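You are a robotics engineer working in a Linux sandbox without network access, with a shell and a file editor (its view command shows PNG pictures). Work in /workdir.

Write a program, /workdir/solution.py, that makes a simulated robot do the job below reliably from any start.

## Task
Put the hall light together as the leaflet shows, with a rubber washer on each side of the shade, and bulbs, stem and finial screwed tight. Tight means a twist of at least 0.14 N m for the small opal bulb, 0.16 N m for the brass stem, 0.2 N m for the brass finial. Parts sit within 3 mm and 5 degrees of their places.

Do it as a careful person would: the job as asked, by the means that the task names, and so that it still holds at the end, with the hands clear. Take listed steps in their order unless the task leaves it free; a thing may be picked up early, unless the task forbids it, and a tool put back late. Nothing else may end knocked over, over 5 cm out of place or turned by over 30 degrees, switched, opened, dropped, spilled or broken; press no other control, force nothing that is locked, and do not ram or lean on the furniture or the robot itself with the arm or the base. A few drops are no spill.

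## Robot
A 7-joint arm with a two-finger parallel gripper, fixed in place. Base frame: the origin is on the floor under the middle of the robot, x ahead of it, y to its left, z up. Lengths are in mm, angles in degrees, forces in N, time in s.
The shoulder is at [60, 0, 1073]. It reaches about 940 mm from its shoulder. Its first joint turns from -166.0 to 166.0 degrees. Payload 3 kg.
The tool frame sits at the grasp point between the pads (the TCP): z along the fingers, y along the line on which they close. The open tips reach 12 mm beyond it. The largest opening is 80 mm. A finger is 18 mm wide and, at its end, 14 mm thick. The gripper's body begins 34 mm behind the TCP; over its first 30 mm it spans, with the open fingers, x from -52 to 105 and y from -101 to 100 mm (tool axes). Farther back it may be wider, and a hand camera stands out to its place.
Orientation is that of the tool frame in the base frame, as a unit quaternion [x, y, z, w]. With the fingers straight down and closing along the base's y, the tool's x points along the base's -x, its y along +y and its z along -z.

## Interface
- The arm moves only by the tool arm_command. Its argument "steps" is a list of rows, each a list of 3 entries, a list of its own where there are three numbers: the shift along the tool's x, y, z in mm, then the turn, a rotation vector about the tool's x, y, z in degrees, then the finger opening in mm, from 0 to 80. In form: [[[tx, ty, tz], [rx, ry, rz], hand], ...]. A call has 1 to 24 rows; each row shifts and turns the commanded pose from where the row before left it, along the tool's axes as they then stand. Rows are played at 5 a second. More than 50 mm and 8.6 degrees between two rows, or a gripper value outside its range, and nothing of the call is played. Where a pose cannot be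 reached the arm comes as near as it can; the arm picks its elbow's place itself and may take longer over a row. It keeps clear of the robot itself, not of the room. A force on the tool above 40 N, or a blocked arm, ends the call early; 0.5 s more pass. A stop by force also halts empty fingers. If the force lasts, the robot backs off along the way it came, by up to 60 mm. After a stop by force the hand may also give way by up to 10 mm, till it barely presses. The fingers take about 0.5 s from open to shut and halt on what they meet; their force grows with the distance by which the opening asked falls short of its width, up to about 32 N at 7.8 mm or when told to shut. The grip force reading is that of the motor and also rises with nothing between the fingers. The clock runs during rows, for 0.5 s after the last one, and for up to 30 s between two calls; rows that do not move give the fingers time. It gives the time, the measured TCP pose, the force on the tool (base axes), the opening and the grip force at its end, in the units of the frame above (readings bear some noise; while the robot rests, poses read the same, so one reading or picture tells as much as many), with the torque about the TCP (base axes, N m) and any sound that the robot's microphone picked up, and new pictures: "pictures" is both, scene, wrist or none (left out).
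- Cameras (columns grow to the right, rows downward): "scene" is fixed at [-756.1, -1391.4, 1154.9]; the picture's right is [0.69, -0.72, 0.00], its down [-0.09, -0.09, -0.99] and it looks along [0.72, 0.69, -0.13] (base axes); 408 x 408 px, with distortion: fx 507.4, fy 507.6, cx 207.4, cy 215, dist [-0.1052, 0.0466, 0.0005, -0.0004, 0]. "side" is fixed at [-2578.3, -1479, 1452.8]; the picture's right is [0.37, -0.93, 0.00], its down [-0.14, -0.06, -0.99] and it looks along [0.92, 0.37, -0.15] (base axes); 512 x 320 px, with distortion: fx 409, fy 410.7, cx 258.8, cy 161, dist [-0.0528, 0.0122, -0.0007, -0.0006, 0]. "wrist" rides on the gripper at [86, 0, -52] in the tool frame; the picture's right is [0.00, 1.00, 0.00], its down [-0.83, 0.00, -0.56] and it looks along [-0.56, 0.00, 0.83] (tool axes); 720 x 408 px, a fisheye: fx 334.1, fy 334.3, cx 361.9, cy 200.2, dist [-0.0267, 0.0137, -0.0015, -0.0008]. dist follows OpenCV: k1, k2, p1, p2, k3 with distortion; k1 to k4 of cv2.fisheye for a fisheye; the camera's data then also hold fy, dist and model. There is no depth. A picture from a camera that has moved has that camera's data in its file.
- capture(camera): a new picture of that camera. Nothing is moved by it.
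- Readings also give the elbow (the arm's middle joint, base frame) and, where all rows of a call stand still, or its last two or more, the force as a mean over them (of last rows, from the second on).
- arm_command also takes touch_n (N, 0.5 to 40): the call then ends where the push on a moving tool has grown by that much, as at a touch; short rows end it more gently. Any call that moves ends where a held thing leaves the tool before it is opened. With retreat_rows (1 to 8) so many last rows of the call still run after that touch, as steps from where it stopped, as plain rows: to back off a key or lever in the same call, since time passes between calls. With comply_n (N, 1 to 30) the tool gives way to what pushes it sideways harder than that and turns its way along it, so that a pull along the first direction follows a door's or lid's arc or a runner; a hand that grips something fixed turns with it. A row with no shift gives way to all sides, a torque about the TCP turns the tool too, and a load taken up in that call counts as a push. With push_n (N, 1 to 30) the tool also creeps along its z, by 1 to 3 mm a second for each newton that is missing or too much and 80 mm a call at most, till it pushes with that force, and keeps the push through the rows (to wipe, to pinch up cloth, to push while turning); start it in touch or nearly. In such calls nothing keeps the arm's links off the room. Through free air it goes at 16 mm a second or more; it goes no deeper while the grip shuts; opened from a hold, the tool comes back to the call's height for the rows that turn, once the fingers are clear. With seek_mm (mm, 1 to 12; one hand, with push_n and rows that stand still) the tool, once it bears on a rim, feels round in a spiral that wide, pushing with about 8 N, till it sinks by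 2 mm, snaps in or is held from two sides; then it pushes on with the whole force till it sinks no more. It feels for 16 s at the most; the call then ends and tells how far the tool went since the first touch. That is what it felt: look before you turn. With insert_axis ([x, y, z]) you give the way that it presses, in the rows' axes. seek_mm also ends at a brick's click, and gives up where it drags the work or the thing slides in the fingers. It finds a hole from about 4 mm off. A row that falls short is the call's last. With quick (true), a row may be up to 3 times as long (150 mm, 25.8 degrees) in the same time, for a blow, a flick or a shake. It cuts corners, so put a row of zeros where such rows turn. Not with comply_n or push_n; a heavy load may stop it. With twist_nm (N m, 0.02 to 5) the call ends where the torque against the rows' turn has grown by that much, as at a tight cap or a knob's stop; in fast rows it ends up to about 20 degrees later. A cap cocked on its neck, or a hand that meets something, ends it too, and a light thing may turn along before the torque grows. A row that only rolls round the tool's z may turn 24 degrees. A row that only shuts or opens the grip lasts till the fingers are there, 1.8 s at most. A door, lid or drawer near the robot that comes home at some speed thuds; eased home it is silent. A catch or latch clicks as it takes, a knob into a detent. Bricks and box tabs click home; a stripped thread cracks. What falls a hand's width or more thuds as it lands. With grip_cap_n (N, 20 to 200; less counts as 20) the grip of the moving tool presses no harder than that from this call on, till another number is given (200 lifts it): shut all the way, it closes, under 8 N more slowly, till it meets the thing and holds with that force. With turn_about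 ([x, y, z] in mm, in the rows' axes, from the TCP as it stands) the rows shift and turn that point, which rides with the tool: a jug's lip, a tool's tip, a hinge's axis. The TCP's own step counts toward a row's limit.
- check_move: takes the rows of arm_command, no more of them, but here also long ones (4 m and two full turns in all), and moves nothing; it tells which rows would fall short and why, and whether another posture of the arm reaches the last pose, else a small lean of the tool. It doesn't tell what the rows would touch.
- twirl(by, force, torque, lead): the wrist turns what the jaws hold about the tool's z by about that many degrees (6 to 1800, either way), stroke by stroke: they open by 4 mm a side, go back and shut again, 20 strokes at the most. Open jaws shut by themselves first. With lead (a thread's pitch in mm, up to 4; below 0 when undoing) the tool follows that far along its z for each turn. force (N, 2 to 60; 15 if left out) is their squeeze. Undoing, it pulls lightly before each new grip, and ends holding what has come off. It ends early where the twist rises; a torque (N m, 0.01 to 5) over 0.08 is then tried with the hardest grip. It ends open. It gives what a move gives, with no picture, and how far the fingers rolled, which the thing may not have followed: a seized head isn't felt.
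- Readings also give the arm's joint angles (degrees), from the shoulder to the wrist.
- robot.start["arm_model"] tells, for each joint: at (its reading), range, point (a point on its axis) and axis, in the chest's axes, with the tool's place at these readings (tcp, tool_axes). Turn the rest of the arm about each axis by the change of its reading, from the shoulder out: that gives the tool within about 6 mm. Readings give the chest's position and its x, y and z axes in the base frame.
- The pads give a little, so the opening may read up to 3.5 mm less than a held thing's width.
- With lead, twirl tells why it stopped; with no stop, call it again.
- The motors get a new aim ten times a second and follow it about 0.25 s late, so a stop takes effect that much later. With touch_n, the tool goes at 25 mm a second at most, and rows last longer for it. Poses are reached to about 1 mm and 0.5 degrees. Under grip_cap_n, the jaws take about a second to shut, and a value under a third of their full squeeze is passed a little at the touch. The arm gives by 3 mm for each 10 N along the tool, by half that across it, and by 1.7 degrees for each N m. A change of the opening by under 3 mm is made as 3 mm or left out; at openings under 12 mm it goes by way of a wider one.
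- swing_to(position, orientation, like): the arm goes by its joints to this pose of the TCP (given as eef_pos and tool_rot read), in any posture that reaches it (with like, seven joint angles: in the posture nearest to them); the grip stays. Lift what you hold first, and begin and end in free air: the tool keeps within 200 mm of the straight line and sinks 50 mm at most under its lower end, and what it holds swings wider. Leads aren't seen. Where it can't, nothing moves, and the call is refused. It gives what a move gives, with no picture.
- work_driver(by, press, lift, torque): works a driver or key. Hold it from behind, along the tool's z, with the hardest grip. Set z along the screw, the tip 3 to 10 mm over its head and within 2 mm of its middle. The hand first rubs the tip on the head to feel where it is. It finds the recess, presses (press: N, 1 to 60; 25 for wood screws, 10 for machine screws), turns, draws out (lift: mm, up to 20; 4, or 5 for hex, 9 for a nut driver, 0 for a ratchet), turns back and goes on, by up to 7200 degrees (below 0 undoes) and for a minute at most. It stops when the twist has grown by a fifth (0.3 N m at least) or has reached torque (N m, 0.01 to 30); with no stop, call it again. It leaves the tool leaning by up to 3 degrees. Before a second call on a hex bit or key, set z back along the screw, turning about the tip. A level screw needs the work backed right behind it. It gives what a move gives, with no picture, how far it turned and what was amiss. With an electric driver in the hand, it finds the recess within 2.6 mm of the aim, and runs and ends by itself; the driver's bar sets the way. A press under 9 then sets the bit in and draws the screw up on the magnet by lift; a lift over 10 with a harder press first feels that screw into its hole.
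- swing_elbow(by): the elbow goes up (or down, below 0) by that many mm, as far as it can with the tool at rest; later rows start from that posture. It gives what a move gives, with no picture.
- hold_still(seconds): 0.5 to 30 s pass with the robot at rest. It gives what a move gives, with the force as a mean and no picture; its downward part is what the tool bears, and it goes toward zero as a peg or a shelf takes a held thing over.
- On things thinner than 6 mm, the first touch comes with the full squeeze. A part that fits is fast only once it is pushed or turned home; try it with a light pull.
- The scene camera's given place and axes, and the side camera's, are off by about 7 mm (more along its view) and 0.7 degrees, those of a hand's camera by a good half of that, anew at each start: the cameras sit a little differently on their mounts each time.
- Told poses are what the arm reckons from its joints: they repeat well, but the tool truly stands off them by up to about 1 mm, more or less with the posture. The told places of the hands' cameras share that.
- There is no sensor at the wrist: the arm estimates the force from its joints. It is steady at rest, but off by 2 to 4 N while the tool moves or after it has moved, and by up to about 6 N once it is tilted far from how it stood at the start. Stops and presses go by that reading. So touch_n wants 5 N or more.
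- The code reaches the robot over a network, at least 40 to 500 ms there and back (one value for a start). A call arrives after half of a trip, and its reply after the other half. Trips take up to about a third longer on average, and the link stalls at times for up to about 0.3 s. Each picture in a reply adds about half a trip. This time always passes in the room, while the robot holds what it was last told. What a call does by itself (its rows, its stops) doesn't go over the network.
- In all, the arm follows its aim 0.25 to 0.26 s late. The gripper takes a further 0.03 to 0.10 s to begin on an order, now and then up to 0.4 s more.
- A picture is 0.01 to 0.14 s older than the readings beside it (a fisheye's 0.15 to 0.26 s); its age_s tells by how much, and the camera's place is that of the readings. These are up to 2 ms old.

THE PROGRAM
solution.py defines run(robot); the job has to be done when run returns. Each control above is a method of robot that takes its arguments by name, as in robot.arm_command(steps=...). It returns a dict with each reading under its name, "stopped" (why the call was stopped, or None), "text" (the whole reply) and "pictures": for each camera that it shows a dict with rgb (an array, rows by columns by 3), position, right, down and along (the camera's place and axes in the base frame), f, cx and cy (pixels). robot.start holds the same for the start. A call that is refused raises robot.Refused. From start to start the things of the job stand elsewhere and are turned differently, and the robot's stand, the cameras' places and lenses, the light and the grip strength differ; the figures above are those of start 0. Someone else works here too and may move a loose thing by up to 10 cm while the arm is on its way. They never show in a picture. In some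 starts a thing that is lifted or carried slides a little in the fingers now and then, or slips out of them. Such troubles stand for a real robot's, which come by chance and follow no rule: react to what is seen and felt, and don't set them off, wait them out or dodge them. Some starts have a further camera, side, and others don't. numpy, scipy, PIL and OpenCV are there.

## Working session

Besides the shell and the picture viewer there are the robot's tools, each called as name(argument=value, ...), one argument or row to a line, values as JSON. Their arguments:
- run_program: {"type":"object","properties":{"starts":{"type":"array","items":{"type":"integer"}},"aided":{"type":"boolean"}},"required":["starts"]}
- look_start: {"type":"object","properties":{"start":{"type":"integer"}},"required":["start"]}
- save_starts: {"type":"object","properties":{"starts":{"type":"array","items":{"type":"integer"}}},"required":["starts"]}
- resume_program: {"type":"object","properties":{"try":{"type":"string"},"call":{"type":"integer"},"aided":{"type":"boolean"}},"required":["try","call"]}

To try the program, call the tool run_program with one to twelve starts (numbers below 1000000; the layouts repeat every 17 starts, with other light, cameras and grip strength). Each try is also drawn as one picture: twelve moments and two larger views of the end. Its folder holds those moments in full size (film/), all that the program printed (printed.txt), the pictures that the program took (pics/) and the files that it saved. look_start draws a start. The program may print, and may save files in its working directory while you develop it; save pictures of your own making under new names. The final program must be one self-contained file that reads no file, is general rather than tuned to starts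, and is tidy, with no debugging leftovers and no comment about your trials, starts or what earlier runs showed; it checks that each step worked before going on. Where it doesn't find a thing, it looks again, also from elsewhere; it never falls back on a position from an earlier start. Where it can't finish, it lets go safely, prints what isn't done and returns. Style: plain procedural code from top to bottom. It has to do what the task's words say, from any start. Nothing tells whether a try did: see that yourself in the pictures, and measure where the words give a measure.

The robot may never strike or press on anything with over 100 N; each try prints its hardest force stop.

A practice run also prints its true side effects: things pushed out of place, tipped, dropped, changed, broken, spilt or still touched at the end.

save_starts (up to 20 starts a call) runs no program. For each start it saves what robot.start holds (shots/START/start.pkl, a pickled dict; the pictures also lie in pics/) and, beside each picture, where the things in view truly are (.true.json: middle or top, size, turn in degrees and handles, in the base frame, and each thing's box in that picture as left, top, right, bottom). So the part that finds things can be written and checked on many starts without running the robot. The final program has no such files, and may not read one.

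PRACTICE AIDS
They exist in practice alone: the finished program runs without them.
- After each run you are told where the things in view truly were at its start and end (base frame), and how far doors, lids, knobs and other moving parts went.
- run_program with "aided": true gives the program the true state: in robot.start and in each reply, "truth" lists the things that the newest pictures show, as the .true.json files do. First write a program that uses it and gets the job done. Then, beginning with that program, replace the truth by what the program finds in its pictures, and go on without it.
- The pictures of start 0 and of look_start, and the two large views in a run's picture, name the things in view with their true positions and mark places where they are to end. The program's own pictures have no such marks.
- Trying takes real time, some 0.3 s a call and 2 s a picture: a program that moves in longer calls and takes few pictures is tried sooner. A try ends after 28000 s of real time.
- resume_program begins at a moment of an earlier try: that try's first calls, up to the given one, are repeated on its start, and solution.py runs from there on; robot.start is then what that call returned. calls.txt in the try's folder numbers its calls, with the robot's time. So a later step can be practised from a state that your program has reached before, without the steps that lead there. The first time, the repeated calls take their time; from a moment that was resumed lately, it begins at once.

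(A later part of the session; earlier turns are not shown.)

```bash
cd /workdir && cat src/50_parts.py src/60_plan.py
```

```text
# ---------------------------------------------------------------- finding the loose parts

def silhouette(view, kind, pose):
    rings = surface(kind, pose, 12)
    return np.max([hull(view, rings[i:i + 2]) for i in range(len(rings) - 1)], axis=0)


def bare_plate(view):
    """A mask of the pan's white plate between its rim and its sockets."""
    def circles(x, y, radius, *heights):
        return hull(view, np.array([on_pan([x, y, z]) + radius * heading(np.arange(0, 360, 10)) for z in heights]))

    mask = circles(0, 0, PLATE_RADIUS - 2, PLATE_HEIGHT) & circles(0, 0, PLATE_RADIUS, 23)
    for x, y, radius, top in PAN_POSTS[3:]:
        mask &= 1 - circles(x, y, radius + 1, PLATE_HEIGHT, top)
    return mask


def explain(views, things):
    """Take the pixels of known things out of the search for others."""
    for view in views:
        for kind, pose in things:
            view["free"] = view["free"] * (1 - cv2.dilate(silhouette(view, kind, pose), np.ones((5, 5))))


def prepare(views, things, inside=False):
    """Ready views for a search; with inside, also of the pan's plate or of the shade that covers it.

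    Beside the board there is no wood, so any warm colour may be brass there.
    """
    edge = box_points(np.array([*BOARD_SPAN, (-BOARD_THICKNESS, 0)]) + [-4, 4], 20)
    for view in views:
        beside = 1 - hull(view, job.board + edge @ job.board_axes.T)
        view["brass"], view["free"] = np.maximum(view["brass"], beside * view["warm"]), view["clear"]
    explain(views, things)
    if inside:
        shade = dict(fitted_parts()).get("shade")
        for view in views:
            bare = silhouette(view, "shade", shade) if shade else bare_plate(view)
            view["free"] = np.maximum(view["free"], view["clear"] * bare)
        explain(views, [thing for thing in fitted_parts() if not shade or PARTS[thing[0]]["colour"] != "white"])


def in_pan(points):
    return np.linalg.norm((points - job.pan)[..., :2], axis=-1) < PLATE_RADIUS


def camouflaged(kind, pose):
    """Whether the part is white on white, so that only its edges tell."""
    return kind == "bulb" and in_pan(middle_of(kind, pose))


def evidence(kind, pose, views):
    """How much more of the part's colour there is inside its silhouettes than just around them."""
    sums = np.zeros((2, 3))
    for view in views:
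        mask = silhouette(view, kind, pose)
        inside = cv2.erode(mask, np.ones((3, 3))) > 0
        around = cv2.dilate(mask, np.ones((11, 11))) > cv2.dilate(mask, np.ones((3, 3)))
        for row, region in zip(sums, (inside, around)):
            free = view["free"][region]
            row += [np.sum(free * view[PARTS[kind]["colour"]][region]), free.sum(), view["clear"][region].sum()]
    inside, around = sums[:, 0] / (sums[:, 1] + 20)
    return (inside - (0 if camouflaged(kind, pose) else 0.6) * around) * ramp(sums[0, 1] / (sums[0, 2] + 1), 0.15, 0.5)


def on_board(points):
    return (points - job.board) @ job.board_axes


def floor_under(points):
    """The height of the board, of the bench beside it, of the pan's plate or of the shade that covers it."""
    a, b, _ = np.moveaxis(on_board(points), -1, 0)
    beside = (a < BOARD_SPAN[0][0]) | (a > BOARD_SPAN[0][1]) | (abs(b) > BOARD_SPAN[1][1])
    floor = job.board[2] - BOARD_THICKNESS * beside + PLATE_HEIGHT * in_pan(points)
    shade = dict(fitted_parts()).get("shade")
    if shade:
        r, h = np.array(PARTS["shade"]["profile"][:1:-1], float).T
        out = np.linalg.norm((points - shade[0])[..., :2], axis=-1)
        floor = np.where(out < r[-1], shade[0][2] + np.interp(out, r + 1e-4 * np.arange(len(r)), h), floor)
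    return floor


def rating(kind, fit, views):
    """How well a fitted pose is borne out by the pictures, and by having something to rest on."""
    points = surface(kind, fit[0], 6)
    gap = np.min(points[..., 2] - floor_under(points))
    excess = max(-gap - 2, gap - (10 if kind in ("washer", "disc") else 4), 0)
    edges = fit[1] ** 2 if camouflaged(kind, fit[0]) else fit[1]
    return edges * evidence(kind, fit[0], views) * (0.5 + 0.5 * np.exp(-(excess / 5) ** 2))


def seeds(kind, views, count, near=None, step=2.5):
    """Rough poses at which the views show something of this part's colour and shape."""
    if near is None:
        flat = level_grid(np.arange(-330, 260, step), np.arange(-560, 600, step))
        allowed = flat[..., 0] > BOARD_SPAN[0][0] - (0 if kind == "shade" else 70)
    else:
        flat = level_grid(*[np.arange(-200, 200, step)] * 2)
        allowed = np.linalg.norm(flat, axis=2) < 45
        flat = flat + on_board(near) * [1, 1, 0]
    grid = job.board + flat @ job.board_axes.T
    grid[..., 2] = np.maximum(floor_under(grid), job.board[2])
    # A patch of colour too large for a brass part is something else, and its folds and shadows deceive.
    clutter = cv2.blur(top_views(views, grid, ("brass",))[0], (28, 28)) > 0.55
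    allowed &= cv2.dilate(np.uint8(clutter), np.ones((45, 45))) == 0
    poses, scores, maps = [], [], {}
    for slope in PARTS[kind]["rests"]:
        for azimuth in (0,) if slope == 90 else range(0, 360, 9 if kind == "stem" else 30):
            pose = resting(kind, np.zeros(3), heading(azimuth, slope))
            points = surface(kind, pose, 2).reshape(-1, 3)
            half = int(np.abs(points[:, :2]).max() / step) + 7
            mask = np.zeros((2 * half + 1, 2 * half + 1), np.uint8)
            mask[tuple(np.round(points[:, :2] / step + half).astype(int).T)] = 1
            band = cv2.dilate(mask, np.ones((9, 9))) - cv2.dilate(mask, np.ones((3, 3)))
            for floor in (-12, -2, 8):
                height = round((floor + middle_of(kind, pose)[2]) / 2) * 2
                if height not in maps:
                    maps[height] = top_views(views, grid + height * UP, (PARTS[kind]["colour"],))[0]
                score = matching(maps[height], mask / mask.sum() - band / band.sum()) * allowed
                peaks = (score >= cv2.dilate(score, np.ones((15, 15)))) & (score > max(0.12, 0.4 * score.max()))
                axis = job.board_axes @ heading(azimuth, slope)
                poses += [(spot + floor * UP, axis) for spot in grid[peaks]]
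                scores += list(score[peaks])
    chosen, size = [], 0.6 * PARTS[kind]["profile"][-1][1] + 20
    for spot, axis in (poses[i] for i in np.argsort(scores)[::-1]):
        others = [other for place, other in chosen if np.linalg.norm(place - spot) < size]
        if len(chosen) < count and len(others) < 5 and all(angle_between(axis, other) > 55 for other in others):
            chosen.append((spot, axis))
    return [resting(kind, *seed) for seed in chosen]


def bulbs_in_pan(views):
    """Rough poses of bulbs that lie on the pan's white plate, told by the round edge of the globe."""
    grid = job.pan + level_grid(*[np.arange(-84, 85, 3)] * 2, PLATE_HEIGHT + 23.5)
    score = np.zeros(grid.shape[:2], np.float32)
    for view in views:
        ray = unit(grid - view["eye"])[:, :, None]
        ring = unit(np.cross(ray, heading(np.arange(0, 360, 12))))
        inner, outer = (project(view, grid[:, :, None] + radius * ring) for radius in (21, 26))
        contrast = np.linalg.norm(sample(view["rgb"], inner) - sample(view["rgb"], outer), axis=3)
        score += np.mean(ramp(contrast, 5, 30) * sample(view["white"], inner), 2) * sample(view["free"], inner).mean(2)
    score *= (score >= cv2.dilate(score, np.ones((13, 13)))) & (score > 0)
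    spots = grid.reshape(-1, 3)[np.argsort(-score.ravel())[:min(3, np.count_nonzero(score))]]
    return [resting("bulb", spot - 23.5 * UP, heading(azimuth, 13)) for spot in spots for azimuth in range(0, 360, 30)]


def find_parts(kind, views, wanted, guess=None, thorough=False):
    """Up to so many loose parts of one kind, the surest first; with a guessed pose, only around that."""
    lies, (count, least) = len(PARTS[kind]["rests"]) > 1, (48, 0.12) if thorough else (12, 0.25)
    reaches = (20, 14, 9, 6, 4, 2) if kind == "shade" else (8, 6, 4, 3, 2)
    if guess is None:
        starts = seeds(kind, views, wanted * count if lies else 4) + (bulbs_in_pan(views) if kind == "bulb" else [])
    else:
        starts, reaches = [guess] + seeds(kind, views, 5, middle_of(kind, guess)), (12,) + reaches
    fits = [fit_part(kind, start, views, lean=12 if lies else 3, reaches=reaches) for start in starts]
    found = []
    for _ in range(wanted):
        scores = np.array([rating(kind, fit, views) for fit in fits])
        doubts = [sum(np.linalg.norm(middle_of(kind, fit[0]) - spot) < 30 for spot in job.decoys) for fit in fits]
        if np.any(scores > least):
            found.append(fits.pop(np.argmax(scores * (scores > least) * 0.5 ** np.array(doubts)))[0])
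            explain(views, [(kind, found[-1])])
    return found


# ---------------------------------------------------------------- planning

MAP_CORNER, MAP_STEP = np.array([-420.0, -720.0]), 2.0
MARGINS, MARGIN_COSTS = (2, 5, 9, 16), np.array([100, 3, 1.2, 0.5])


def map_obstacles(also=()):
    """Heights of all that stands on the bench, grown sideways by each of the margins."""
    flat = level_grid(np.arange(MAP_CORNER[0], 580, MAP_STEP), np.arange(MAP_CORNER[1], 720, MAP_STEP))
    grid = job.board + flat @ job.board_axes.T
    height = floor_under(grid) - job.board[2]
    leaflet = np.minimum(1.7 * (flat[..., 0] - BOARD_SPAN[0][1]), 270)
    height = np.where((leaflet > 0) & (abs(flat[..., 1]) < 310), leaflet, height)
    for x, y, radius, top in BOARD_POSTS:
        height = np.where(np.hypot(flat[..., 0] - x, flat[..., 1] - y) < radius, top, height)
    for x, y, radius, top in PAN_POSTS:
        height = np.where(np.linalg.norm((grid - on_pan([x, y, 0]))[..., :2], axis=2) < radius, top, height)
    for kind, pose in job.loose + fitted_parts() + list(also):
        points = on_board(surface(kind, pose, 1.3).reshape(-1, 3))
        cells = np.clip(np.round((points[:, :2] - MAP_CORNER) / MAP_STEP), 0, np.array(height.shape) - 1)
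        np.maximum.at(height, tuple(cells.astype(int).T), points[:, 2])
    radius = np.linalg.norm(level_grid(*[np.arange(-8, 9) * MAP_STEP] * 2), axis=2)
    job.heights = np.dstack([cv2.dilate(height.astype(np.float32), np.uint8(radius <= margin)) for margin in MARGINS])


def box_points(box, step):
    spans = [np.linspace(low, high, int((high - low) / step) + 2) for low, high in box]
    points = np.stack(np.meshgrid(*spans), -1).reshape(-1, 3)
    return points[(points[..., None] == np.array(box)).any((1, 2))]


def hand_points(opening):
    finger = np.vstack([box_points(box, 5) for box in FINGER_BOXES]) + [0, opening / 2, 0]
    body = [box_points(box, 14 if box[2][1] > -100 else 30) for box in HAND_BOXES]
    return np.vstack([finger, finger * [1, -1, 1], *body])


def headroom(poses, points):
    """For each tool pose and each margin, the least height of these tool points over the obstacles."""
    rooms = []
    for first in range(0, len(poses), 300):
        tcp, rot = (np.array(column) for column in zip(*poses[first:first + 300]))
        local = np.float32(points) @ np.float32(job.board_axes.T @ rot).transpose(0, 2, 1)
        local += on_board(tcp)[:, None]
        cells = np.clip((local[..., :2] - MAP_CORNER) / MAP_STEP + 0.5, 0, np.array(job.heights.shape[:2]) - 1)
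        rooms.append(np.min(local[..., 2:] - job.heights[tuple(np.moveaxis(cells.astype(int), 2, 0))], axis=1))
    return np.vstack(rooms)


def awkwardness(poses, opening):
    """What speaks against coming down from above to these poses: the arm's strain and the lack of room."""
    cost = np.maximum(strain(poses), strain([(tcp + 60 * UP, rot) for tcp, rot in poses]))
    easy = np.flatnonzero(cost < 12)
    if len(easy):
        cost[easy] += (headroom([poses[i] for i in easy], hand_points(opening)) < 0.6) @ MARGIN_COSTS
    cost[cost >= 12] += 20
    return cost


def pinched(points, opening):
    """Whether any of each row of tool points lies inside the hand or the fingers."""
    x, y, z = np.moveaxis(points, -1, 0)
    boxes = HAND_BOXES + [(a, np.add(b, opening / 2 + 2.5), c) for a, b, c in FINGER_BOXES]
    return np.any([(a[0] < x) & (x < a[1]) & (b[0] < abs(y)) & (abs(y) < b[1]) & (c[0] < z) & (z < c[1])
                   for a, b, c in boxes], axis=(0, 2))


def grasps(kind, pose, grip):
    """Tool poses that take the part in this grip, with what each costs by itself."""
    axis, centre = pose[1], pose[0] + grip["height"] * pose[1]
    banks = (0,) if abs(axis[2]) > 0.9 else (-20, -10, 0, 10, 20)
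    yaw, pitch, bank = (a.ravel() for a in np.meshgrid(np.arange(0, 360, 10.0), np.arange(-45, 51, 5.0), banks))
    rot = tool_axes(np.zeros(3), yaw) @ turn(np.outer(pitch, [0, 1, 0])) @ turn(np.outer(bank, [1, 0, 0]))
    skew = 90 - angle_between(rot[..., 1], axis)
    rot = turn(unit(np.cross(axis, rot[..., 1])) * np.clip(skew, -5, 5)[:, None]) @ rot
    skew = np.maximum(np.abs(skew) - 5, 0)
    cost = 0.05 * skew + 0.05 * np.abs(bank) + (pitch / 45) ** 2
    keep = skew <= (grip["skew"] if axis[2] < 0.9 else 0)
    rot, cost = rot[keep], cost[keep]
    solid = np.float32(surface(kind, pose, 10 if kind == "shade" else 4).reshape(-1, 3) - centre) @ np.float32(rot)
    poses, costs = [], []
    for rank, depth in enumerate(grip["depths"]):
        keep = ~pinched(solid + np.float32(depth * UP), grip["gape"] if grip["skew"] else grip["width"])
        poses += [(centre - depth * axes[:, 2], axes) for axes in rot[keep]]
        costs += list(0.4 * rank + cost[keep])
    return poses, np.array(costs)


def attitudes(local, slope, step=10):
    """Tool axes, all the way round the vertical, that give the held part's axis this slope."""
    axis = FINGERS_DOWN @ local[1]
    tip = turn_onto(axis, heading(azimuth_of(axis), slope))
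    return turn(np.outer(np.arange(0, 360, step), UP)) @ tip @ FINGERS_DOWN


def tilt_of(rot):
    return angle_between(rot[:, 2], -UP)


def fall(kind, local, rot):
    """From how high the held part has to be let go with these tool axes, for the hand to stay off the board."""
    body = np.vstack([box_corners(*box) for box in HAND_BOXES])
    return max(np.min(surface(kind, local, 10) @ rot[2]) - np.min(body @ rot[2]) + 6, 0)


def layings(kind, local):
    """The slopes at which the held part may be let go, each with its fall and its cost."""
    for slope, extra in TOPPLES.get(kind, {PARTS[kind]["rests"][0]: 0}).items():
        rot = attitudes(local, slope, 360)[0]
        height = fall(kind, local, rot)
        yield slope, height, extra + height / 8 + (tilt_of(rot) / 30) ** 2


def plan_seating(step, local, gape):
    """The best tool axes with which to bring the held part to its place, and their cost."""
    foot = placed(step, max(step["mouth"] - 8, step["stand"]))[0]
    poses = [(foot - rot @ local[0], rot) for rot in attitudes(local, 90)]
    cost = awkwardness(poses, gape) + (tilt_of(poses[0][1]) / 50) ** 3
    cost = cost + 0.1 * np.minimum(np.roll(cost, 1) + np.roll(cost, -1), 10)
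    return poses[cost.argmin()][1], cost.min()


def plan_grasp(step, pose):
    """The tool pose and the grip for picking a part up, and whether it can go to its place like that."""
    kind, options = step["kind"], []
    for rank, grip in enumerate(GRIPS[kind]):
        hands, costs = grasps(kind, pose, grip)
        if hands and rank * 1.5 < min((option[0] for option in options), default=99) + 2:
            costs += awkwardness(hands, grip["gape"]) + rank * 1.5
            for tcp, rot in job.failed:
                costs += [2 * (np.linalg.norm(tcp - at) < 30 and np.trace(rot.T @ axes) > 2.8) for at, axes in hands]
            options += [(cost, hand, grip) for cost, hand in zip(costs, hands) if cost < 20]
    if not options:
        raise RuntimeError(f"there is no way to grip the {kind} where it is")
    best, plan, seating = np.inf, None, {}
    for cost, hand, grip in sorted(options, key=lambda option: option[0]):
        if cost > best:
            break
        local = in_tool(hand, pose)
        key = (grip["height"], grip["fits"], *np.round(local[1] * 14))
        if key not in seating:
            laying = min(cost for _, _, cost in layings(kind, local))
            seating[key] = (plan_seating(step, local, grip["gape"])[1] if grip["fits"] else np.inf, laying + 6)
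        if cost + min(seating[key]) < best:
            best, plan = cost + min(seating[key]), (hand, grip, seating[key][0] <= seating[key][1])
    return plan


def plan_laying(kind, local, gape):
    """A tool pose that lays the held part on a free spot, from where it is easy to take again."""
    spots = level_grid(np.arange(-160, 101, 26), np.arange(-360, 361, 30)).reshape(-1, 3)
    spots = job.board + spots @ job.board_axes.T
    solid = surface(kind, local, 10).reshape(-1, 3)
    hands, retakes, costs = [], [], []
    for slope, height, extra in layings(kind, local):
        for rot in attitudes(local, slope, 20):
            axis = rot @ local[1]
            offset = resting(kind, np.zeros(3), axis)[0] - rot @ local[0]
            poses = [(spot + offset, rot) for spot in spots]
            outline_of = (spots + offset)[:, None] + 1.2 * solid @ rot.T
            free = np.all(floor_under(outline_of) == job.board[2], axis=1) & (headroom(poses, solid)[:, -1] > -1)
            for tcp in (spots + offset)[free]:
                middle = middle_of(kind, in_room((tcp, rot), local))
                lying = frame(heading(azimuth_of(-axis), -52), -axis * [1, 1, 0])
                hands.append((tcp + (height + 4) * UP, rot))
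                retakes.append((middle + 7 * UP, upright(middle, 45) if slope > 20 else lying))
                costs.append(extra + np.linalg.norm(middle - job.tcp) / 600 + abs(on_board(middle)[0] + 60) / 200)
    if not hands:
        raise RuntimeError(f"there is no free spot for the {kind}")
    costs = costs + awkwardness(hands, gape) + np.minimum(awkwardness(retakes, GRIPS[kind][0]["gape"]), 12)
    tcp, rot = hands[costs.argmin()]
    return tcp - 4 * UP, rot


def plan_views(target, count):
    """Tool poses that show a spot from near by and from different sides."""
    poses = [watching(target, upright(target, roll) @ turn([0, pitch, 0]), height)
             for roll in range(-60, 171, 23) for pitch in (-15, 0, 20, 35) for height in (70, 100, 140, 190)]
    sights = np.array([tcp + rot @ CAMERA_AT - target for tcp, rot in poses])
    cost = strain(poses) + np.maximum(20 - headroom(poses, hand_points(80))[:, -1], 0)
    cost += np.linalg.norm(sights, axis=1) / 80 + [tilt_of(rot) / 60 for _, rot in poses]
    cost += [Rotation.from_matrix(job.rot.T @ rot).magnitude() / 8 for _, rot in poses]
    chosen = []
    for _ in range(count):
        chosen.append(cost.argmin())
        cost += 4 * ramp(angle_between(sights, sights[chosen[-1]]), 50, 10)
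    return [poses[i] for i in chosen]


def plan_route(goal):
    """The lowest way to the goal that goes up, over everything in between, and down again."""
    points = np.vstack([hand_points(job.opening), hand_points(max(job.opening, job.hand))])
    if job.held:
        points = np.vstack([points, surface(job.held.kind, job.held.local, 8).reshape(-1, 3)])
    best, route = np.inf, None
    for lift in range(30, 351, 20):
        ends = [(np.append(tcp[:2], max(tcp[2], job.board[2] + lift)), rot) for tcp, rot in (job.aim, goal)]
        level = tool_axes(np.zeros(3), np.mean([lean_and_yaw(*end)[1] for end in ends]))
        for extra, way in enumerate((ends, [ends[0], ((ends[0][0] + ends[1][0]) / 2, level), ends[1]])):
            path = path_through(way, 10, 4)
            short = np.maximum(14 - headroom(path, points)[:-1, -1], 0).max(initial=0)
            cost = short + 0.5 * extra + lift / 100 + 0.3 * strain(path).max()
            if cost < best:
                best, route = cost, way
        if best < lift / 100 + 0.2:
            break
    return route + [goal]
```

```bash
cd /workdir && cat src/70_work.py; cat devhook.py; cat lg.sh; cat sabotage.py
```

```text
# ---------------------------------------------------------------- taking a part

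FURTHER_STATIONS = ((-150, 330, 60), (-120, 0, -30), (-200, -330, -30), (60, 250, 150), (30, -150, 150))


def survey(needed):
    """Find all the parts that are still loose. If one is missing, look from further places and into the pan."""
    map_obstacles()
    views = overview()
    for last in (False, True):
        job.loose = []
        prepare(views, [("pan", (job.pan, UP))] + fitted_parts(), inside=last)
        for kind in GRIPS:
            wanted = sum(step["kind"] == kind for step in STEPS[len(job.fitted):])
            if wanted:
                job.loose += [(kind, pose) for pose in find_parts(kind, views, wanted, None, last and kind == needed)]
        if last or len(job.loose) + len(job.fitted) == len(STEPS):
            break
        views += overview(FURTHER_STATIONS)


def close_views(target):
    raise_elbow()
    job.hand = 80.0
    return [look_from(pose) for pose in plan_views(target, 2)]


def side_up(pose, views):
    """A disc's outline looks alike from both sides, but the mouth of its hole lies higher on the domed one."""
    def contrast(pose, height):
        rings = [pose[0] + height * pose[1] + radius * heading(np.arange(0, 360, 10)) @ frame_about(pose[1]).T
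                 for radius in (4.3, 6.7)]
        darks = np.array([sample(view["dark"], project(view, np.array(rings))) for view in views])
        return np.mean(np.clip(darks[:, 0] - darks[:, 1], 0, 1))

    domed, flat = sorted([pose, (pose[0] + 7 * pose[1], -pose[1])], key=lambda pose: -pose[1][2])
    return flat if contrast(flat, 0.5) > contrast(domed, 11) else domed


def levelled(kind, pose):
    """A part whose axis looks nearly plumb has it plumb, and stands on the floor if it is that low."""
    axis = np.sign(pose[1][2]) * UP
    if angle_between(pose[1], axis) > 1.7 * PARTS[kind]["wobble"]:
        return pose
    foot = middle_of(kind, pose) - PARTS[kind]["middle"] * axis
    standing = resting(kind, np.append(foot[:2], floor_under(foot)), axis)
    return standing if -5 < foot[2] - standing[0][2] < 3 else (foot, axis)


def locate(kind):
    """Take a loose part of this kind off the list and look at it from near by: its pose and the pictures."""
    for again in (False, True):
        if again:
            survey(kind)
        places = [middle_of(*thing) for thing in job.loose]
        failures = [sum(np.linalg.norm(tcp - place) < 60 for tcp, _ in job.failed) for place in places]
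        for thing in [job.loose[i] for i in np.argsort(failures, kind="stable") if job.loose[i][0] == kind]:
            map_obstacles()
            views = close_views(middle_of(*thing))
            job.loose = [other for other in job.loose if other is not thing]
            prepare(views, fitted_parts() + job.loose, inside=in_pan(middle_of(*thing)))
            found = find_parts(kind, views, 1, thing[1])
            if found:
                return levelled(kind, side_up(found[0], views) if kind == "disc" else found[0]), views
            job.decoys.append(middle_of(*thing))
    raise RuntimeError(f"the {kind} is nowhere to be seen")


def lower(gap, force):
    """Move by the gap, first sideways, then gently down. Returns True at a touch."""
    tcp, rot = job.aim
    return not move((tcp + gap * [1, 1, 0], rot), (tcp + gap, rot), mm=3, touch_n=force)


def hand_now():
    return job.tcp, job.rot


def pick(step):
    """Take the step's part. Returns whether it can go to its place in that grip."""
    kind = step["kind"]
    pose, views = locate(kind)
    map_obstacles()
    job.failed.append((middle_of(kind, pose), np.zeros((3, 3))))
    hand, grip, fits = plan_grasp(step, pose)
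    job.failed[-1] = hand
    map_obstacles([(kind, pose)])
    job.hand = grip["gape"]
    view = look_from((hand[0] + 45 * UP, hand[1]))
    prepare([view], [])
    closer, _ = fit_part(kind, pose, views + [view], lean=5, reaches=(5, 3, 2.5, 2))
    if evidence(kind, closer, [view]) < 0.25 or fit_part(kind, closer, [view], np.eye(3), 1, (3, 2))[1] < 0.25:
        raise RuntimeError(f"the {kind} is no longer where it was")
    closer = levelled(kind, closer)
    goal = hand[0] + closer[0] - pose[0] + grip["height"] * (closer[1] - pose[1])
    lower(goal - job.tcp, 8)
    if job.tcp[2] > goal[2] + 3:
        raise RuntimeError(f"the hand met something on its way down to the {kind}")
    fingers(grip.get("shut", 0))
    if job.opening < max(grip["width"] - 5, job.hand + 0.5) or (grip["fits"] and job.opening > grip["width"] + 2):
        raise RuntimeError(f"the fingers did not close on the {kind} as they should")
    job.failed.pop()
    foot, axis = in_tool(hand_now(), closer)
    centre = (foot + grip["height"] * axis) * [1, 0, 1]
    axis = axis if grip["skew"] else unit(axis * [1, 0, 1])
    job.held = SimpleNamespace(kind=kind, grip=grip, local=(centre - grip["height"] * axis, axis), bias=0.0)
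    map_obstacles()
    return fits


def holding():
    return job.held is not None and job.opening > job.hand + 0.5


def sight_held(view):
    """How far along its axis the picture shows the held part from where it is thought to be, and its axis.

    One picture doesn't tell distance, so the part is taken to slide along its axis, and to tip only if its foot shows.
    """
    kind, height, (foot, axis) = job.held.kind, job.held.grip["height"], in_room(hand_now(), job.held.local)
    shows = sample(view["clear"], project(view, foot[None]))[0] > 0.9 and not hidden(view, foot[None], kind)[0]
    slack = frame(axis, job.rot[:, 1]) * [0.1, 0.15, 3]
    lean = 15 if kind in ("washer", "disc") else 3 if shows else 0.3
    near, far = (fit_part(kind, (foot, axis), [view], slack, lean, reaches, 0.4, height)
                 for reaches in ((5, 3, 2, 2), (24, 16, 10, 6, 4, 2, 2)))
    seen, quality = far if far[1] > near[1] + 0.05 else near
    # The fingers may hide a stem's whole outline.
    if quality < 0.2 and kind != "stem":
        raise RuntimeError(f"the {kind} has shifted in the fingers")
    if quality < 0.35:
        return job.held.bias, job.held.local[1]
    return (seen[0] + height * seen[1] - foot) @ axis - height, seen[1] @ job.rot


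def follow_held(view):
    """Allow for how far the held part has slid or tipped in the fingers."""
    held = job.held
    if not holding() or job.opening < held.grip["width"] - 8:
        raise RuntimeError(f"the {held.kind} has slipped in the fingers")
    (foot, axis), (slide, seen) = held.local, sight_held(view)
    if abs(slide - held.bias) > 1.5:
        foot = foot + (slide - held.bias) * axis
    tip = angle_between(axis, seen)
    if tip > PARTS[held.kind]["wobble"]:
        foot, axis = foot + held.grip["height"] * (axis - seen), seen
    held.local = foot, axis
    if tip > 12:
        raise RuntimeError(f"the {held.kind} has tipped in the fingers")


def let_go():
    gape = max(job.held.grip["gape"], job.opening + 8) if job.held else job.opening + 8
    job.held = None
    fingers(gape)
    shift(45 * UP, mm=15)


def lay_down():
    """Put the held part on a free spot of the board."""
    kind = job.held.kind
    map_obstacles()
    tcp, rot = plan_laying(kind, job.held.local, job.held.grip["gape"])
    travel((tcp + 35 * UP, rot))
    lower(tcp - 4 * UP - job.tcp, 6)
    pose = in_room(hand_now(), job.held.local)
    if pose[1][2] > 0.35:
        pose = np.append(pose[0][:2], job.board[2]), UP
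    let_go()
    job.loose.insert(0, (kind, pose))


def turn_over():
    """Sweep the held disc's lower edge over the board's tube, so that it swivels in the fingers till its dome is up."""
    held, (a, b, _, top) = job.held, TUBE
    middle = middle_of(held.kind, held.local)
    rots = attitudes(held.local, -25)
    ways = heading(azimuth_of(rots @ held.local[1]))
    over = job.board + job.board_axes @ [a, b, top + 12] - rots @ middle
    sweep = [list(zip(over + along * ways, rots)) for along in (38, 0, -30)]
    best = np.argmin(sum(awkwardness(poses, job.opening) for poses in sweep))
    travel(sweep[0][best])
    move(sweep[-1][best], mm=4, touch_n=25)
    axis = heading(azimuth_of(ways[best]), 60) @ job.rot
    held.local = middle - PARTS[held.kind]["middle"] * axis, axis


def fetch(step):
    """Get the step's part into the hand, laying it down for a better grip where that is needed."""
    for _ in range(3):
        if pick(step):
            return
        if job.held.kind == "disc" and in_room(hand_now(), job.held.local)[1][2] < -0.3:
            turn_over()
        lay_down()
    raise RuntimeError(f"no grip on the {step['kind']} is good for fitting it")


# ---------------------------------------------------------------- fitting a part

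# Offsets to try, along and across the pads, until a part sinks into place: a honeycomb from its middle outward.
OFFSETS = [(0, 0, 0)] + sorted([(1.7 * (i + j / 2), 1.5 * j, 0) for i in range(-4, 5) for j in range(-2, 3)],
                               key=lambda offset: np.hypot(offset[0], 1.5 * offset[1]))[:25]


def seat(step):
    """Bring the held part over its place, lower it until it stands there, and let it go."""
    held, mouth, stand = job.held, step["mouth"], step["stand"]
    hole = SHADE_HOLE if held.kind == "shade" else 0

    def gap_to(height):
        foot, axis = in_room(hand_now(), held.local)
        return placed(step, height + hole)[0] - foot - hole * axis

    def back_off():
        shift((max(gap_to(mouth)[2], 0) + 6) * UP, mm=5, rest=2)
        return look()

    rot, _ = plan_seating(step, held.local, held.grip["gape"])
    for height in step["looks"]:
        view = look_from((placed(step, height)[0] - rot @ held.local[0], rot))
        follow_held(view)
    if not track_pan([view], len(job.fitted), 1.5):
        raise RuntimeError("the pan is no longer where it was")
    pads = frame(UP, np.cross(rot[:, 1], UP))
    if held.kind == "finial":
        # It sinks by little only, so first feel, beside its hole, how deep it sits in the fingers.
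        if lower(gap_to(mouth - 6) + 6 * pads[:, 1], 6):
            held.local = held.local[0] + gap_to(mouth)[2] * held.local[1], held.local[1]
        held.bias, _ = sight_held(back_off())
    for offset in OFFSETS @ pads.T:
        axis = job.rot @ held.local[1]
        if angle_between(axis, UP) > 2:
            move((job.aim[0], turn_onto(axis, UP) @ job.aim[1]), degrees=2, touch_n=8)
        touched = lower(gap_to(mouth + 3) + offset, 6) or lower(gap_to(stand - 6) + offset, 6)
        if touched and holding() and -gap_to(stand)[2] < min((mouth - stand - 1) / 2, 9):
            job.turned = 0.0
            return let_go()
        follow_held(back_off())
    raise RuntimeError(f"the {step['name']} does not go into its place")


def seen_at(step, views, height):
    """The height of the step's part if the pictures show it over its seat, else None."""
    kind, expected = step["kind"], placed(step, height)
    pose, quality = fit_part(kind, expected, views, np.diag([2, 2, 6]), 3, (14, 9, 6, 4, 2, 2), 0.4)
    aside = np.linalg.norm((middle_of(kind, pose) - middle_of(kind, expected))[:2])
    if aside < 8 and quality * evidence(kind, pose, views) > PARTS[kind]["likeness"]:
        return pose[0][2] - job.pan[2]
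    return None


def inspect(step):
    """Look at the step's place from two sides. Returns the height of its part there, or None."""
    for again in (False, True):
        if again:
            find_pan_again()
        map_obstacles([(step["kind"], placed(step, step["mouth"]))])
        views = close_views(middle_of(step["kind"], placed(step, step["seat"][2])))
        height = seen_at(step, views, step["seat"][2])
        if height is not None:
            for view in views:
                view["things"].append((step["kind"], placed(step, height)))
        if track_pan(views, len(job.fitted) + (height is not None), 10):
            return height
    raise RuntimeError("the pan can't be made out")


def twirl(by, torque, lead):
    """Turn what is between the fingers. Returns whether the torque was reached."""
    read(job.robot.twirl(by=by, force=15, torque=torque, lead=lead), stopped=True)
    job.hand = round(job.opening)
    job.turned += np.sign(by) * abs(job.reply["fingers rolled"])
    return "torque asked" in job.reply["text"]


def reach_over(step, height):
    """Hover over a standing part, ready to turn it. Returns the TCP's place for that and a picture."""
    kind, tcp = step["kind"], placed(step, height + step["thread"][2])[0]
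    rolls = np.arange(0, 151, 15)
    hands = [(tcp, upright(tcp, roll)) for roll in rolls]
    map_obstacles()
    rot = hands[np.argmin(awkwardness(hands, GRIPS[kind][0]["gape"]) + abs(rolls - 90) / 60)][1]
    map_obstacles([(kind, placed(step, height))])
    job.hand = GRIPS[kind][0]["gape"] + 6
    return tcp, look_from((tcp + 50 * UP, rot))


def screw(step):
    """Take the standing part from above and turn it until it is tight."""
    pitch, torque, _ = step["thread"]
    needed = (step["stand"] - step["seat"][2]) / pitch * 360
    height = np.interp(job.turned, [0, needed], [step["stand"], step["seat"][2]])
    tcp, view = reach_over(step, height)
    if seen_at(step, [view], height) is None:
        if inspect(step) is None:
            raise RuntimeError(f"the {step['name']} did not stay in its place")
        tcp, _ = reach_over(step, height)
    lower(tcp - job.tcp, 8)
    if job.tcp[2] > tcp[2] + 3:
        raise RuntimeError(f"the hand met something on its way down to the {step['name']}")
    for _ in range(6):
        tight = twirl(np.clip(1.35 * needed - job.turned, 360, 1080), torque + 0.14, pitch)
        if tight or job.turned > 1.5 * needed:
            break
    if tight and job.turned < 0.65 * needed:
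        twirl(-job.turned - 120, torque + 0.5, -pitch)
        job.turned = 0.0
        raise RuntimeError(f"the {step['name']} ran tight too early")
    # The fingers may slip round a tight part before the full torque is reached.
    if not (tight or twirl(360, 1.2 * torque, pitch)):
        raise RuntimeError(f"the {step['name']} turns without getting tight")
    shift(60 * UP, mm=15)


def recover():
    """After a mishap, empty the hand and get it clear."""
    if holding():
        lay_down()
    else:
        let_go()


def fit_step(step):
    """Do one step of the leaflet, with several tries."""
    for attempt in range(ATTEMPTS):
        try:
            if attempt:
                recover()
            if not attempt or inspect(step) is None:
                if attempt:
                    survey(step["kind"])
                fetch(step)
                seat(step)
            if step["thread"]:
                screw(step)
            if inspect(step) is None and not step["thread"]:
                raise RuntimeError(f"the {step['name']} does not sit in its place")
            return
        except (RuntimeError, job.robot.Refused) as trouble:
            print(f"{step['name']}: {trouble}")
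    raise RuntimeError(f"the {step['name']} could not be fitted")


def run(robot):
    job.robot = robot
    read(robot.start)
    try:
        find_pan()
        survey(STEPS[0]["kind"])
        for step in STEPS:
            fit_step(step)
            job.fitted.append(step)
            print(f"{step['name']}: done")
    except (RuntimeError, robot.Refused) as trouble:
        print(f"Stopped: {trouble}. Not done: {', '.join(step['name'] for step in STEPS[len(job.fitted):])}.")
        try:
            recover()
        except (RuntimeError, robot.Refused):
            lower(-300 * UP, 6)
            let_go()
    shift(60 * UP)


# ---- development hooks
import pickle as _pk, types as _ty, time as _tm, traceback as _tb, builtins as _bi
np.set_printoptions(suppress=True,precision=1,linewidth=200)
_D=dict(n=0,pic=0,last={},truth=[],t0=_tm.time())
_SKIP=('time_s','eef_pos','tool_rot','wrist_force','ft_torque','opening','grasp_force','joint angles','elbow','chest position','chest axes','pictures','mean force',"joints allow a turn about the tool's z of")
def _log(*a):
    with open('log.txt','a') as f: _bi.print(*a,file=f)
def print(*a):
    _log('>>>',*a)
    if not str(a[0]).endswith(': done') or 'finial' in a[0]: _bi.print('#%d'%_D['n'],*a)
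def _state():
    return {k:v for k,v in vars(job).items() if k not in ('robot','heights','reply')}
def _wrap(robot):
    print=_log
    def mk(name):
        def f(**kw):
            _D['n']+=1
            try: r=getattr(robot,name)(**kw)
            except robot.Refused as e:
                print('#%d REFUSED'%_D['n'],name,e); raise
            o={k:(len(v) if k=='steps' else v) for k,v in kw.items() if k not in('position','orientation','like')}
            extra=[l[:110] for l in r['text'].split('\n') if l.split(':')[0] not in _SKIP]
            if 'eef_pos' in r and name!='capture':
                _D['r']=r
                R=Rotation.from_quat(r['tool_rot']).as_matrix()
                print('#%d %.0fs'%(_D['n'],r['time_s']),name[:5],*o.values(),'h',kw['steps'][-1][2] if 'steps' in kw else '',r['eef_pos'],'tilt %.0f'%angle_between(R[:,2],-UP),'F',r['wrist_force'],'op',r['opening'],'J',[round(j) for j in r['joint angles']],extra or '')
            elif name!='capture': print('#%d'%_D['n'],name,extra)
            if r.get('pictures') and 'wrist' in r['pictures']:
                p=dict(r['pictures']['wrist']); q=_D['r']; p.update(tcp=np.array(q['eef_pos']),R=Rotation.from_quat(q['tool_rot']).as_matrix(),opening=q['opening'],truth=r.get('truth'),mount=job.mount.copy(),state=_state())
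                _pk.dump(p,open('p%03d.pkl'%_D['n'],'wb'))
                ch=[]; _D['truth']=r.get('truth') or []
                for t in _D['truth']:
                    if 'yaw' not in t or t['name'].split()[-1] not in PARTS: continue
                    k=(t['name'],tuple(t['centre']),t['tilt'])
                    if k not in _D['last']: ch.append('%s %s y%d t%d'%(t['name'].split()[-1],[int(c) for c in t['centre']],t['yaw'],t['tilt']))
                    _D['last'][k]=1
                print('#%d picture'%_D['n'],'; '.join(ch))
            return r
        return f
    _D['r']=robot.start
    return _ty.SimpleNamespace(start=robot.start,Refused=robot.Refused,**{n:mk(n) for n in ('arm_command','capture','check_move','twirl','swing_to','swing_elbow','hold_still')})
def _vs(kind,pose):
    c=pose[0]+pose[1]*PARTS[kind]['profile'][-1][1]/2
    ts=[t for t in _D['truth'] if t['name'].endswith(kind) and 'tilt' in t]
    s='%s %s t%.0f'%(kind,c,angle_between(pose[1],UP))
    if ts:
        t=min(ts,key=lambda t:np.linalg.norm(t['centre']-c)); s+=' ERR %s t%.0f'%(c-t['centre'],angle_between(pose[1],UP)-t['tilt'])
    return s
def _spy(name,show):
    g=globals(); f=g[name]
    def w(*a,**k):
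        r=f(*a,**k)
        try: _log('   ',name,show(r,*a,**k))
        except Exception as e: _log('   ',name,'LOGFAIL',repr(e))
        return r
    g[name]=w
_spy('fit_pan',lambda r,*a,**k:'%s yaw %.1f q %.2f'%(r[0],r[1],r[3]))
_spy('find_parts',lambda r,kind,*a:'; '.join(_vs(kind,p) for p in r))
_spy('plan_grasp',lambda r,step,pose:'%s tilt %.0f grip %s fits %s'%(r[0][0],tilt_of(r[0][1]),(r[1]['height'],r[1]['gape']),r[2]))
_spy('sight_held',lambda r,view:'slide %.1f ax %s q %.2f'%(r[0],r[1]*57.3,_D['fit'][1]))
_spy('follow_held',lambda r,view:'local mid %s ax %s '%(middle_of(job.held.kind,job.held.local),job.held.local[1]*57.3)+_vs(job.held.kind,in_room(hand_now(),job.held.local)))
_spy('pick',lambda r,step:'local mid %s ax %s '%(middle_of(job.held.kind,job.held.local),job.held.local[1]*57.3)+_vs(job.held.kind,in_room(hand_now(),job.held.local)))
_spy('lower',lambda r,gap,force:'%s %s'%(r,'foot %s'%(in_room(hand_now(),job.held.local)[0]-job.pan) if job.held else ''))
_fp=fit_part
def fit_part(*a,**k):
    r=_fp(*a,**k); _D['fit']=r; return r
_spy('seen_at',lambda r,step,views,h:'%s q %.2f ev %.2f %s'%(r and round(r,1),_D['fit'][1],evidence(step['kind'],_D['fit'][0],views),_vs(step['kind'],_D['fit'][0])))
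_fs=fit_step
def fit_step(step):
    _log('=== step',step['name'],'at call',_D['n'],'real %.0f'%(_tm.time()-_D['t0']))
    _pk.dump(_state(),open('state%d.pkl'%len(job.fitted),'wb'))
    _fs(step)
ATTEMPTS=4
_run=run
def run(robot):
    try: _run(_wrap(robot))
    except Exception:
        _log(_tb.format_exc()); raise
    _log('END real %.0f'%(_tm.time()-_D['t0']))
# usage: lg.sh rundir from to : condensed log
awk -v a=$2 -v b=$3 '/^#[0-9]+ /{n=substr($1,2)+0} n>=a && n<=b' runs/$1/log.txt | sed -e "s/: the force on the tool changed by as much as was asked.*/ TOUCH/" -e 's/arm_c //' | cut -c1-${4:-200}


# ---- practice only: drop parts over the pan on purpose
_S=dict(rng=None,todo=None)
_pick=pick
def pick(step):
    fits=_pick(step)
    if _S['rng'] is None:
        _S['rng']=np.random.default_rng(int(job.robot.start['pictures']['wrist']['rgb'].astype(np.int64).sum())+SEED)
        _S['todo']=set(PLANS[_S['rng'].integers(len(PLANS))])
    k=len(job.fitted)
    if k in _S['todo']:
        _S['todo'].discard(k); g=_S['rng']
        mid=middle_of(job.held.kind,in_room(hand_now(),job.held.local))
        az=azimuth_of(mid-job.pan)+g.uniform(-50,50); rho=g.uniform(45,100 if k<4 else 150)
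        z={0:75,1:85,2:80,3:100}.get(k,150)
        tgt=job.pan+rho*heading(az)+z*UP
        pts=np.vstack([hand_points(job.opening+14),surface(job.held.kind,job.held.local,8).reshape(-1,3)])
        tgt[2]+=max(0,12-headroom([(job.tcp+tgt-mid,job.rot)],pts)[0,-1])
        travel((job.tcp+tgt-mid,job.rot))
        print('SABOTAGE drop',job.held.kind,(tgt-job.pan).round())
        fingers(job.opening+14); move(rest=4); fingers(0); look()
        raise RuntimeError('dropped')
    return fits
```

```bash
cd /workdir && grep -n ">>>" runs/033_start309/log.txt | head -20; grep -n ">>>" runs/033_start316/log.txt | head -20
```

```text
72:>>> left bulb: done
88:>>> right bulb: the arm was stopped on its way (stopped in row 4: the held thing left the tool; the commanded pose is now the measured one)
180:>>> right bulb: the bulb is nowhere to be seen
251:>>> right bulb: the bulb is nowhere to be seen
339:>>> right bulb: the bulb is nowhere to be seen
340:>>> Stopped: the right bulb could not be fitted. Not done: right bulb, stem, lower washer, shade, upper washer, trim disc, finial.
49:>>> SABOTAGE drop bulb [-67.  -1.  75.]
54:>>> left bulb: dropped
121:>>> left bulb: done
207:>>> right bulb: done
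222:>>> stem: the arm was stopped on its way (stopped in row 5: the held thing left the tool; the commanded pose is now the measured one)
295:>>> stem: the stem is nowhere to be seen
369:>>> stem: the stem is nowhere to be seen
445:>>> stem: the stem is nowhere to be seen
446:>>> Stopped: the stem could not be fitted. Not done: stem, lower washer, shade, upper washer, trim disc, finial.
```

```bash
cd /workdir && sh lg.sh 033_start309 48 75 260; echo; sh lg.sh 033_start316 145 170 260
```

```text
#48 179s 20 h 80.0 [589.6, 269.0, 891.1] tilt 0 F [-0.7, -0.2, -0.2] op 79.9 J [8, 23, 19, 118, -11, 41, -70] 
#49 picture 
    seen_at 14.0 q 0.74 ev 1.00 bulb [589.3 265.2 805.7] t3 ERR [-0.7  0.2  1.7] t3
    fit_pan [590.6 220.9 751.9] yaw 360.3 q 0.94
>>> left bulb: done
=== step right bulb at call 49 real 222
#50 182s 11 h 80.0 [397.3, 413.8, 847.3] tilt 0 F [1.4, 0.4, -0.3] op 79.9 J [26, 21, 24, 130, -16, 31, -43] 
#51 picture 
#52 187s 20 h 80.0 [402.2, 409.6, 847.6] tilt 0 F [0.5, -0.8, -0.2] op 79.9 J [45, 19, 5, 131, -3, 30, 62] 
#53 picture 
    find_parts bulb [384.2 407.1 769.6] t60 ERR [1.2 1.1 0.6] t-0
    plan_grasp [398.2 410.5 778.6] tilt 30 grip (56, 58) fits True
#54 197s 24 h 58.0 [399.2, 410.5, 828.1] tilt 18 F [0.9, -1.3, -1.0] op 57.8 J [12, 33, 37, 119, -13, 51, -96] 
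#55 200s 9 h 58.0 [398.5, 410.0, 823.3] tilt 30 F [0.1, -1.9, -0.2] op 57.8 J [4, 44, 45, 110, -15, 65, -135] 
#56 picture 
#57 204s 16 8 h 58.0 [398.6, 411.0, 778.2] tilt 30 F [-0.2, -2.7, 0.4] op 57.8 J [7, 49, 42, 108, -18, 61, -134] 
    lower False 
#58 205s 2 h 0.0 [398.6, 411.0, 778.3] tilt 30 F [-0.6, -2.6, 0.0] op 45.9 J [7, 49, 42, 108, -18, 62, -134] 
    pick local mid [-0.5  0.   1. ] ax [ 28.6  -0.3 -49.7] bulb [384.2 407.6 769.6] t60 ERR [1.2 1.6 0.6] t-0
#59 207s 24 h 0.0 [397.8, 411.4, 888.6] tilt 30 F [0.1, -2.1, -1.8] op 0.0 J [1, 37, 50, 110, -11, 71, -135] ['stopped in row 4: the held thing left the tool; the commanded pose is now the measured one']
>>> right bulb: the arm was stopped on its way (stopped in row 4: the held thing left the tool; the commanded pose is now the measured one)
#60 208s 2 h 58.0 [397.9, 411.5, 888.5] tilt 30 F [0.1, -1.9, -1.7] op 58.1 J [1, 37, 50, 109, -11, 71, -135] ['heard: thud, thud']
#61 209s 3 h 58.0 [397.4, 411.4, 933.7] tilt 30 F [-1.8, -1.4, -0.4] op 58.1 J [-1, 33, 53, 109, -8, 76, -136] 
#62 210s 2 h 58.0 [398.0, 411.1, 1003.8] tilt 30 F [-1.4, -2.3, -1.3] op 58.1 J [-4, 27, 56, 105, -4, 84, -137] 
#63 213s swing h  [397.7, 411.3, 1003.4] tilt 30 F [-0.9, -2.4, -0.1] op 58.1 J [43, 17, 3, 105, 14, 85, -151] 
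#64 216s 13 h 80.0 [587.2, 175.3, 892.0] tilt 0 F [1.1, -1.0, -0.9] op 79.9 J [29, 17, -10, 126, 5, 38, -173] 
#65 picture bulb [273, 61, 20] y-36 t77
#66 221s 20 h 80.0 [591.9, 179.6, 891.7] tilt 0 F [0.9, -1.1, 1.1] op 79.9 J [45, 19, -26, 125, 13, 39, -64] 
#67 picture 
    seen_at None q 0.31 ev 0.72 bulb [593.7 177.9 803.6] t7 ERR [  3.7 -87.1  -0.4] t7
    fit_pan [590.1 220.9 751.9] yaw 360.4 q 0.97
#68 225s 14 h 80.0 [427.8, 19.1, 1021.5] tilt 0 F [1.2, -0.4, -0.8] op 79.9 J [32, -32, -29, 154, -18, 56, 17] 
#69 picture 
#70 228s 12 h 80.0 [425.6, 330.4, 1021.6] tilt 0 F [0.2, -1.2, -0.6] op 79.9 J [51, -6, -9, 133, -1, 53, 43] 
#71 picture 
#72 231s 10 h 80.0 [418.7, 549.3, 1021.1] tilt 0 F [0.3, -2.2, -0.2] op 79.9 J [59, 21, -3, 97, 1, 62, 36] 
#73 picture 
#74 234s 14 h 80.0 [549.2, 436.9, 1021.2] tilt 0 F [-0.8, 0.1, -1.1] op 79.9 J [40, 21, 3, 97, -1, 62, -48] 
#75 picture 

#145 486s 20 h 80.0 [390.0, 335.2, 837.8] tilt 0 F [1.2, -1.9, -0.2] op 80.0 J [44, 13, 1, 143, 0, 24, -32] 
#146 picture 
    find_parts stem [369.1 355.5 763.7] t83 ERR [-1.9  0.5  0.7] t-0
    plan_grasp [390.8 327.6 775.4] tilt 32 grip (102, 41) fits True
#147 493s 22 h 41.0 [390.6, 327.4, 820.7] tilt 32 F [1.3, 0.2, 0.6] op 40.9 J [34, 16, 6, 141, 66, 33, 26] 
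#148 picture 
#149 497s 17 8 h 41.0 [390.2, 327.9, 775.9] tilt 32 F [0.2, -1.3, 0.5] op 40.9 J [35, 24, 6, 138, 73, 31, 18] 
    lower False 
#150 498s 2 h 0.0 [390.7, 327.6, 776.0] tilt 32 F [1.2, -0.4, 0.8] op 29.0 J [35, 24, 6, 138, 73, 30, 18] 
    pick local mid [-0.6  0.   9.4] ax [-44.7   0.  -35.9] stem [369.2 355.5 763.7] t83 ERR [-1.8  0.5  0.7] t-0
#151 500s 24 h 0.0 [402.6, 325.8, 870.4] tilt 34 F [-1.4, 1.0, 0.6] op 0.0 J [34, 10, 3, 141, 59, 39, 19] ['stopped in row 5: the held thing left the tool; the commanded pose is now the measured one']
>>> stem: the arm was stopped on its way (stopped in row 5: the held thing left the tool; the commanded pose is now the measured one)
#152 502s 2 h 41.0 [402.4, 325.9, 870.2] tilt 34 F [-1.0, 0.6, 0.6] op 41.4 J [34, 10, 3, 141, 59, 39, 19] ['heard: thud']
#153 503s 3 h 41.0 [402.8, 325.7, 915.3] tilt 34 F [0.5, -0.8, -2.3] op 41.4 J [33, 3, 3, 142, 54, 43, 26] 
#154 505s 9 h 80.0 [540.8, 318.9, 934.6] tilt 0 F [0.4, 0.4, 0.4] op 80.0 J [36, 15, -2, 121, 1, 44, 59] 
#155 picture stem [128, 254, 32] y-31 t113
#156 510s 20 h 80.0 [537.3, 324.6, 934.4] tilt 0 F [0.5, 0.4, 1.6] op 80.0 J [22, 15, 12, 120, -5, 45, -52] 
#157 picture 
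    seen_at None q 0.31 ev 0.02 stem [538.4 322.9 829.5] t3 ERR [410.4  68.9 797.5] t-110
    fit_pan [537.5 320.4 752.5] yaw 360.4 q 0.66
#158 514s 16 h 80.0 [374.3, 120.3, 1022.2] tilt 0 F [0.6, 0.8, 0.3] op 80.0 J [14, -35, 7, 160, 5, 56, 17] 
#159 picture 
#160 517s 12 h 80.0 [375.9, 430.6, 1022.2] tilt 0 F [-1.8, -0.5, -0.5] op 80.0 J [23, 1, 31, 125, -1, 54, 55] 
#161 picture 
#162 520s 10 h 80.0 [361.9, 631.4, 1022.3] tilt 0 F [0.7, -1.9, -0.1] op 80.0 J [40, 33, 32, 84, -18, 68, 55] 
#163 picture 
#164 523s 14 h 80.0 [499.5, 536.8, 1022.4] tilt 0 F [-0.1, 0.0, 0.2] op 80.0 J [18, 35, 42, 86, -25, 69, -26] 
#165 picture 
#166 526s 11 h 80.0 [498.9, 296.4, 1022.0] tilt 0 F [-0.9, 0.7, 1.9] op 80.0 J [-10, 0, 44, 126, 0, 54, -56] 
#167 picture 
    find_parts shade [568.7  39.7 811. ] t1 ERR [-1.3 -0.3  0. ] t1
    find_parts 
    find_parts disc [609.2 594.4 764.8] t6 ERR [-0.8 -0.6 -0.2] t6
    find_parts finial [592.2 650.3 770.3] t3 ERR [-0.8 -0.7  2.3] t3
    find_parts washer [509.3 509.8 762. ] t8 ERR [-0.7 -0.2  0. ] t8; washer [509.4 579.8 762.2] t7 ERR [-0.6 -0.2  0.2] t7
#168 533s 2 h 80.0 [498.7, 296.6, 1092.7] tilt 0 F [-0.3, 1.1, -1.3] op 80.0 J [-10, -6, 43, 120, 4, 64, -59] 
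#169 535s swing h  [498.4, 296.7, 1092.0] tilt 0 F [-0.4, -1.2, 0.2] op 80.0 J [28, -4, 6, 120, 0, 64, -56] 
#170 538s 13 h 80.0 [380.1, 622.5, 1022.0] tilt 0 F [2.3, -0.7, -0.3] op 80.0 J [54, 30, 11, 84, -6, 66, 6] 
```

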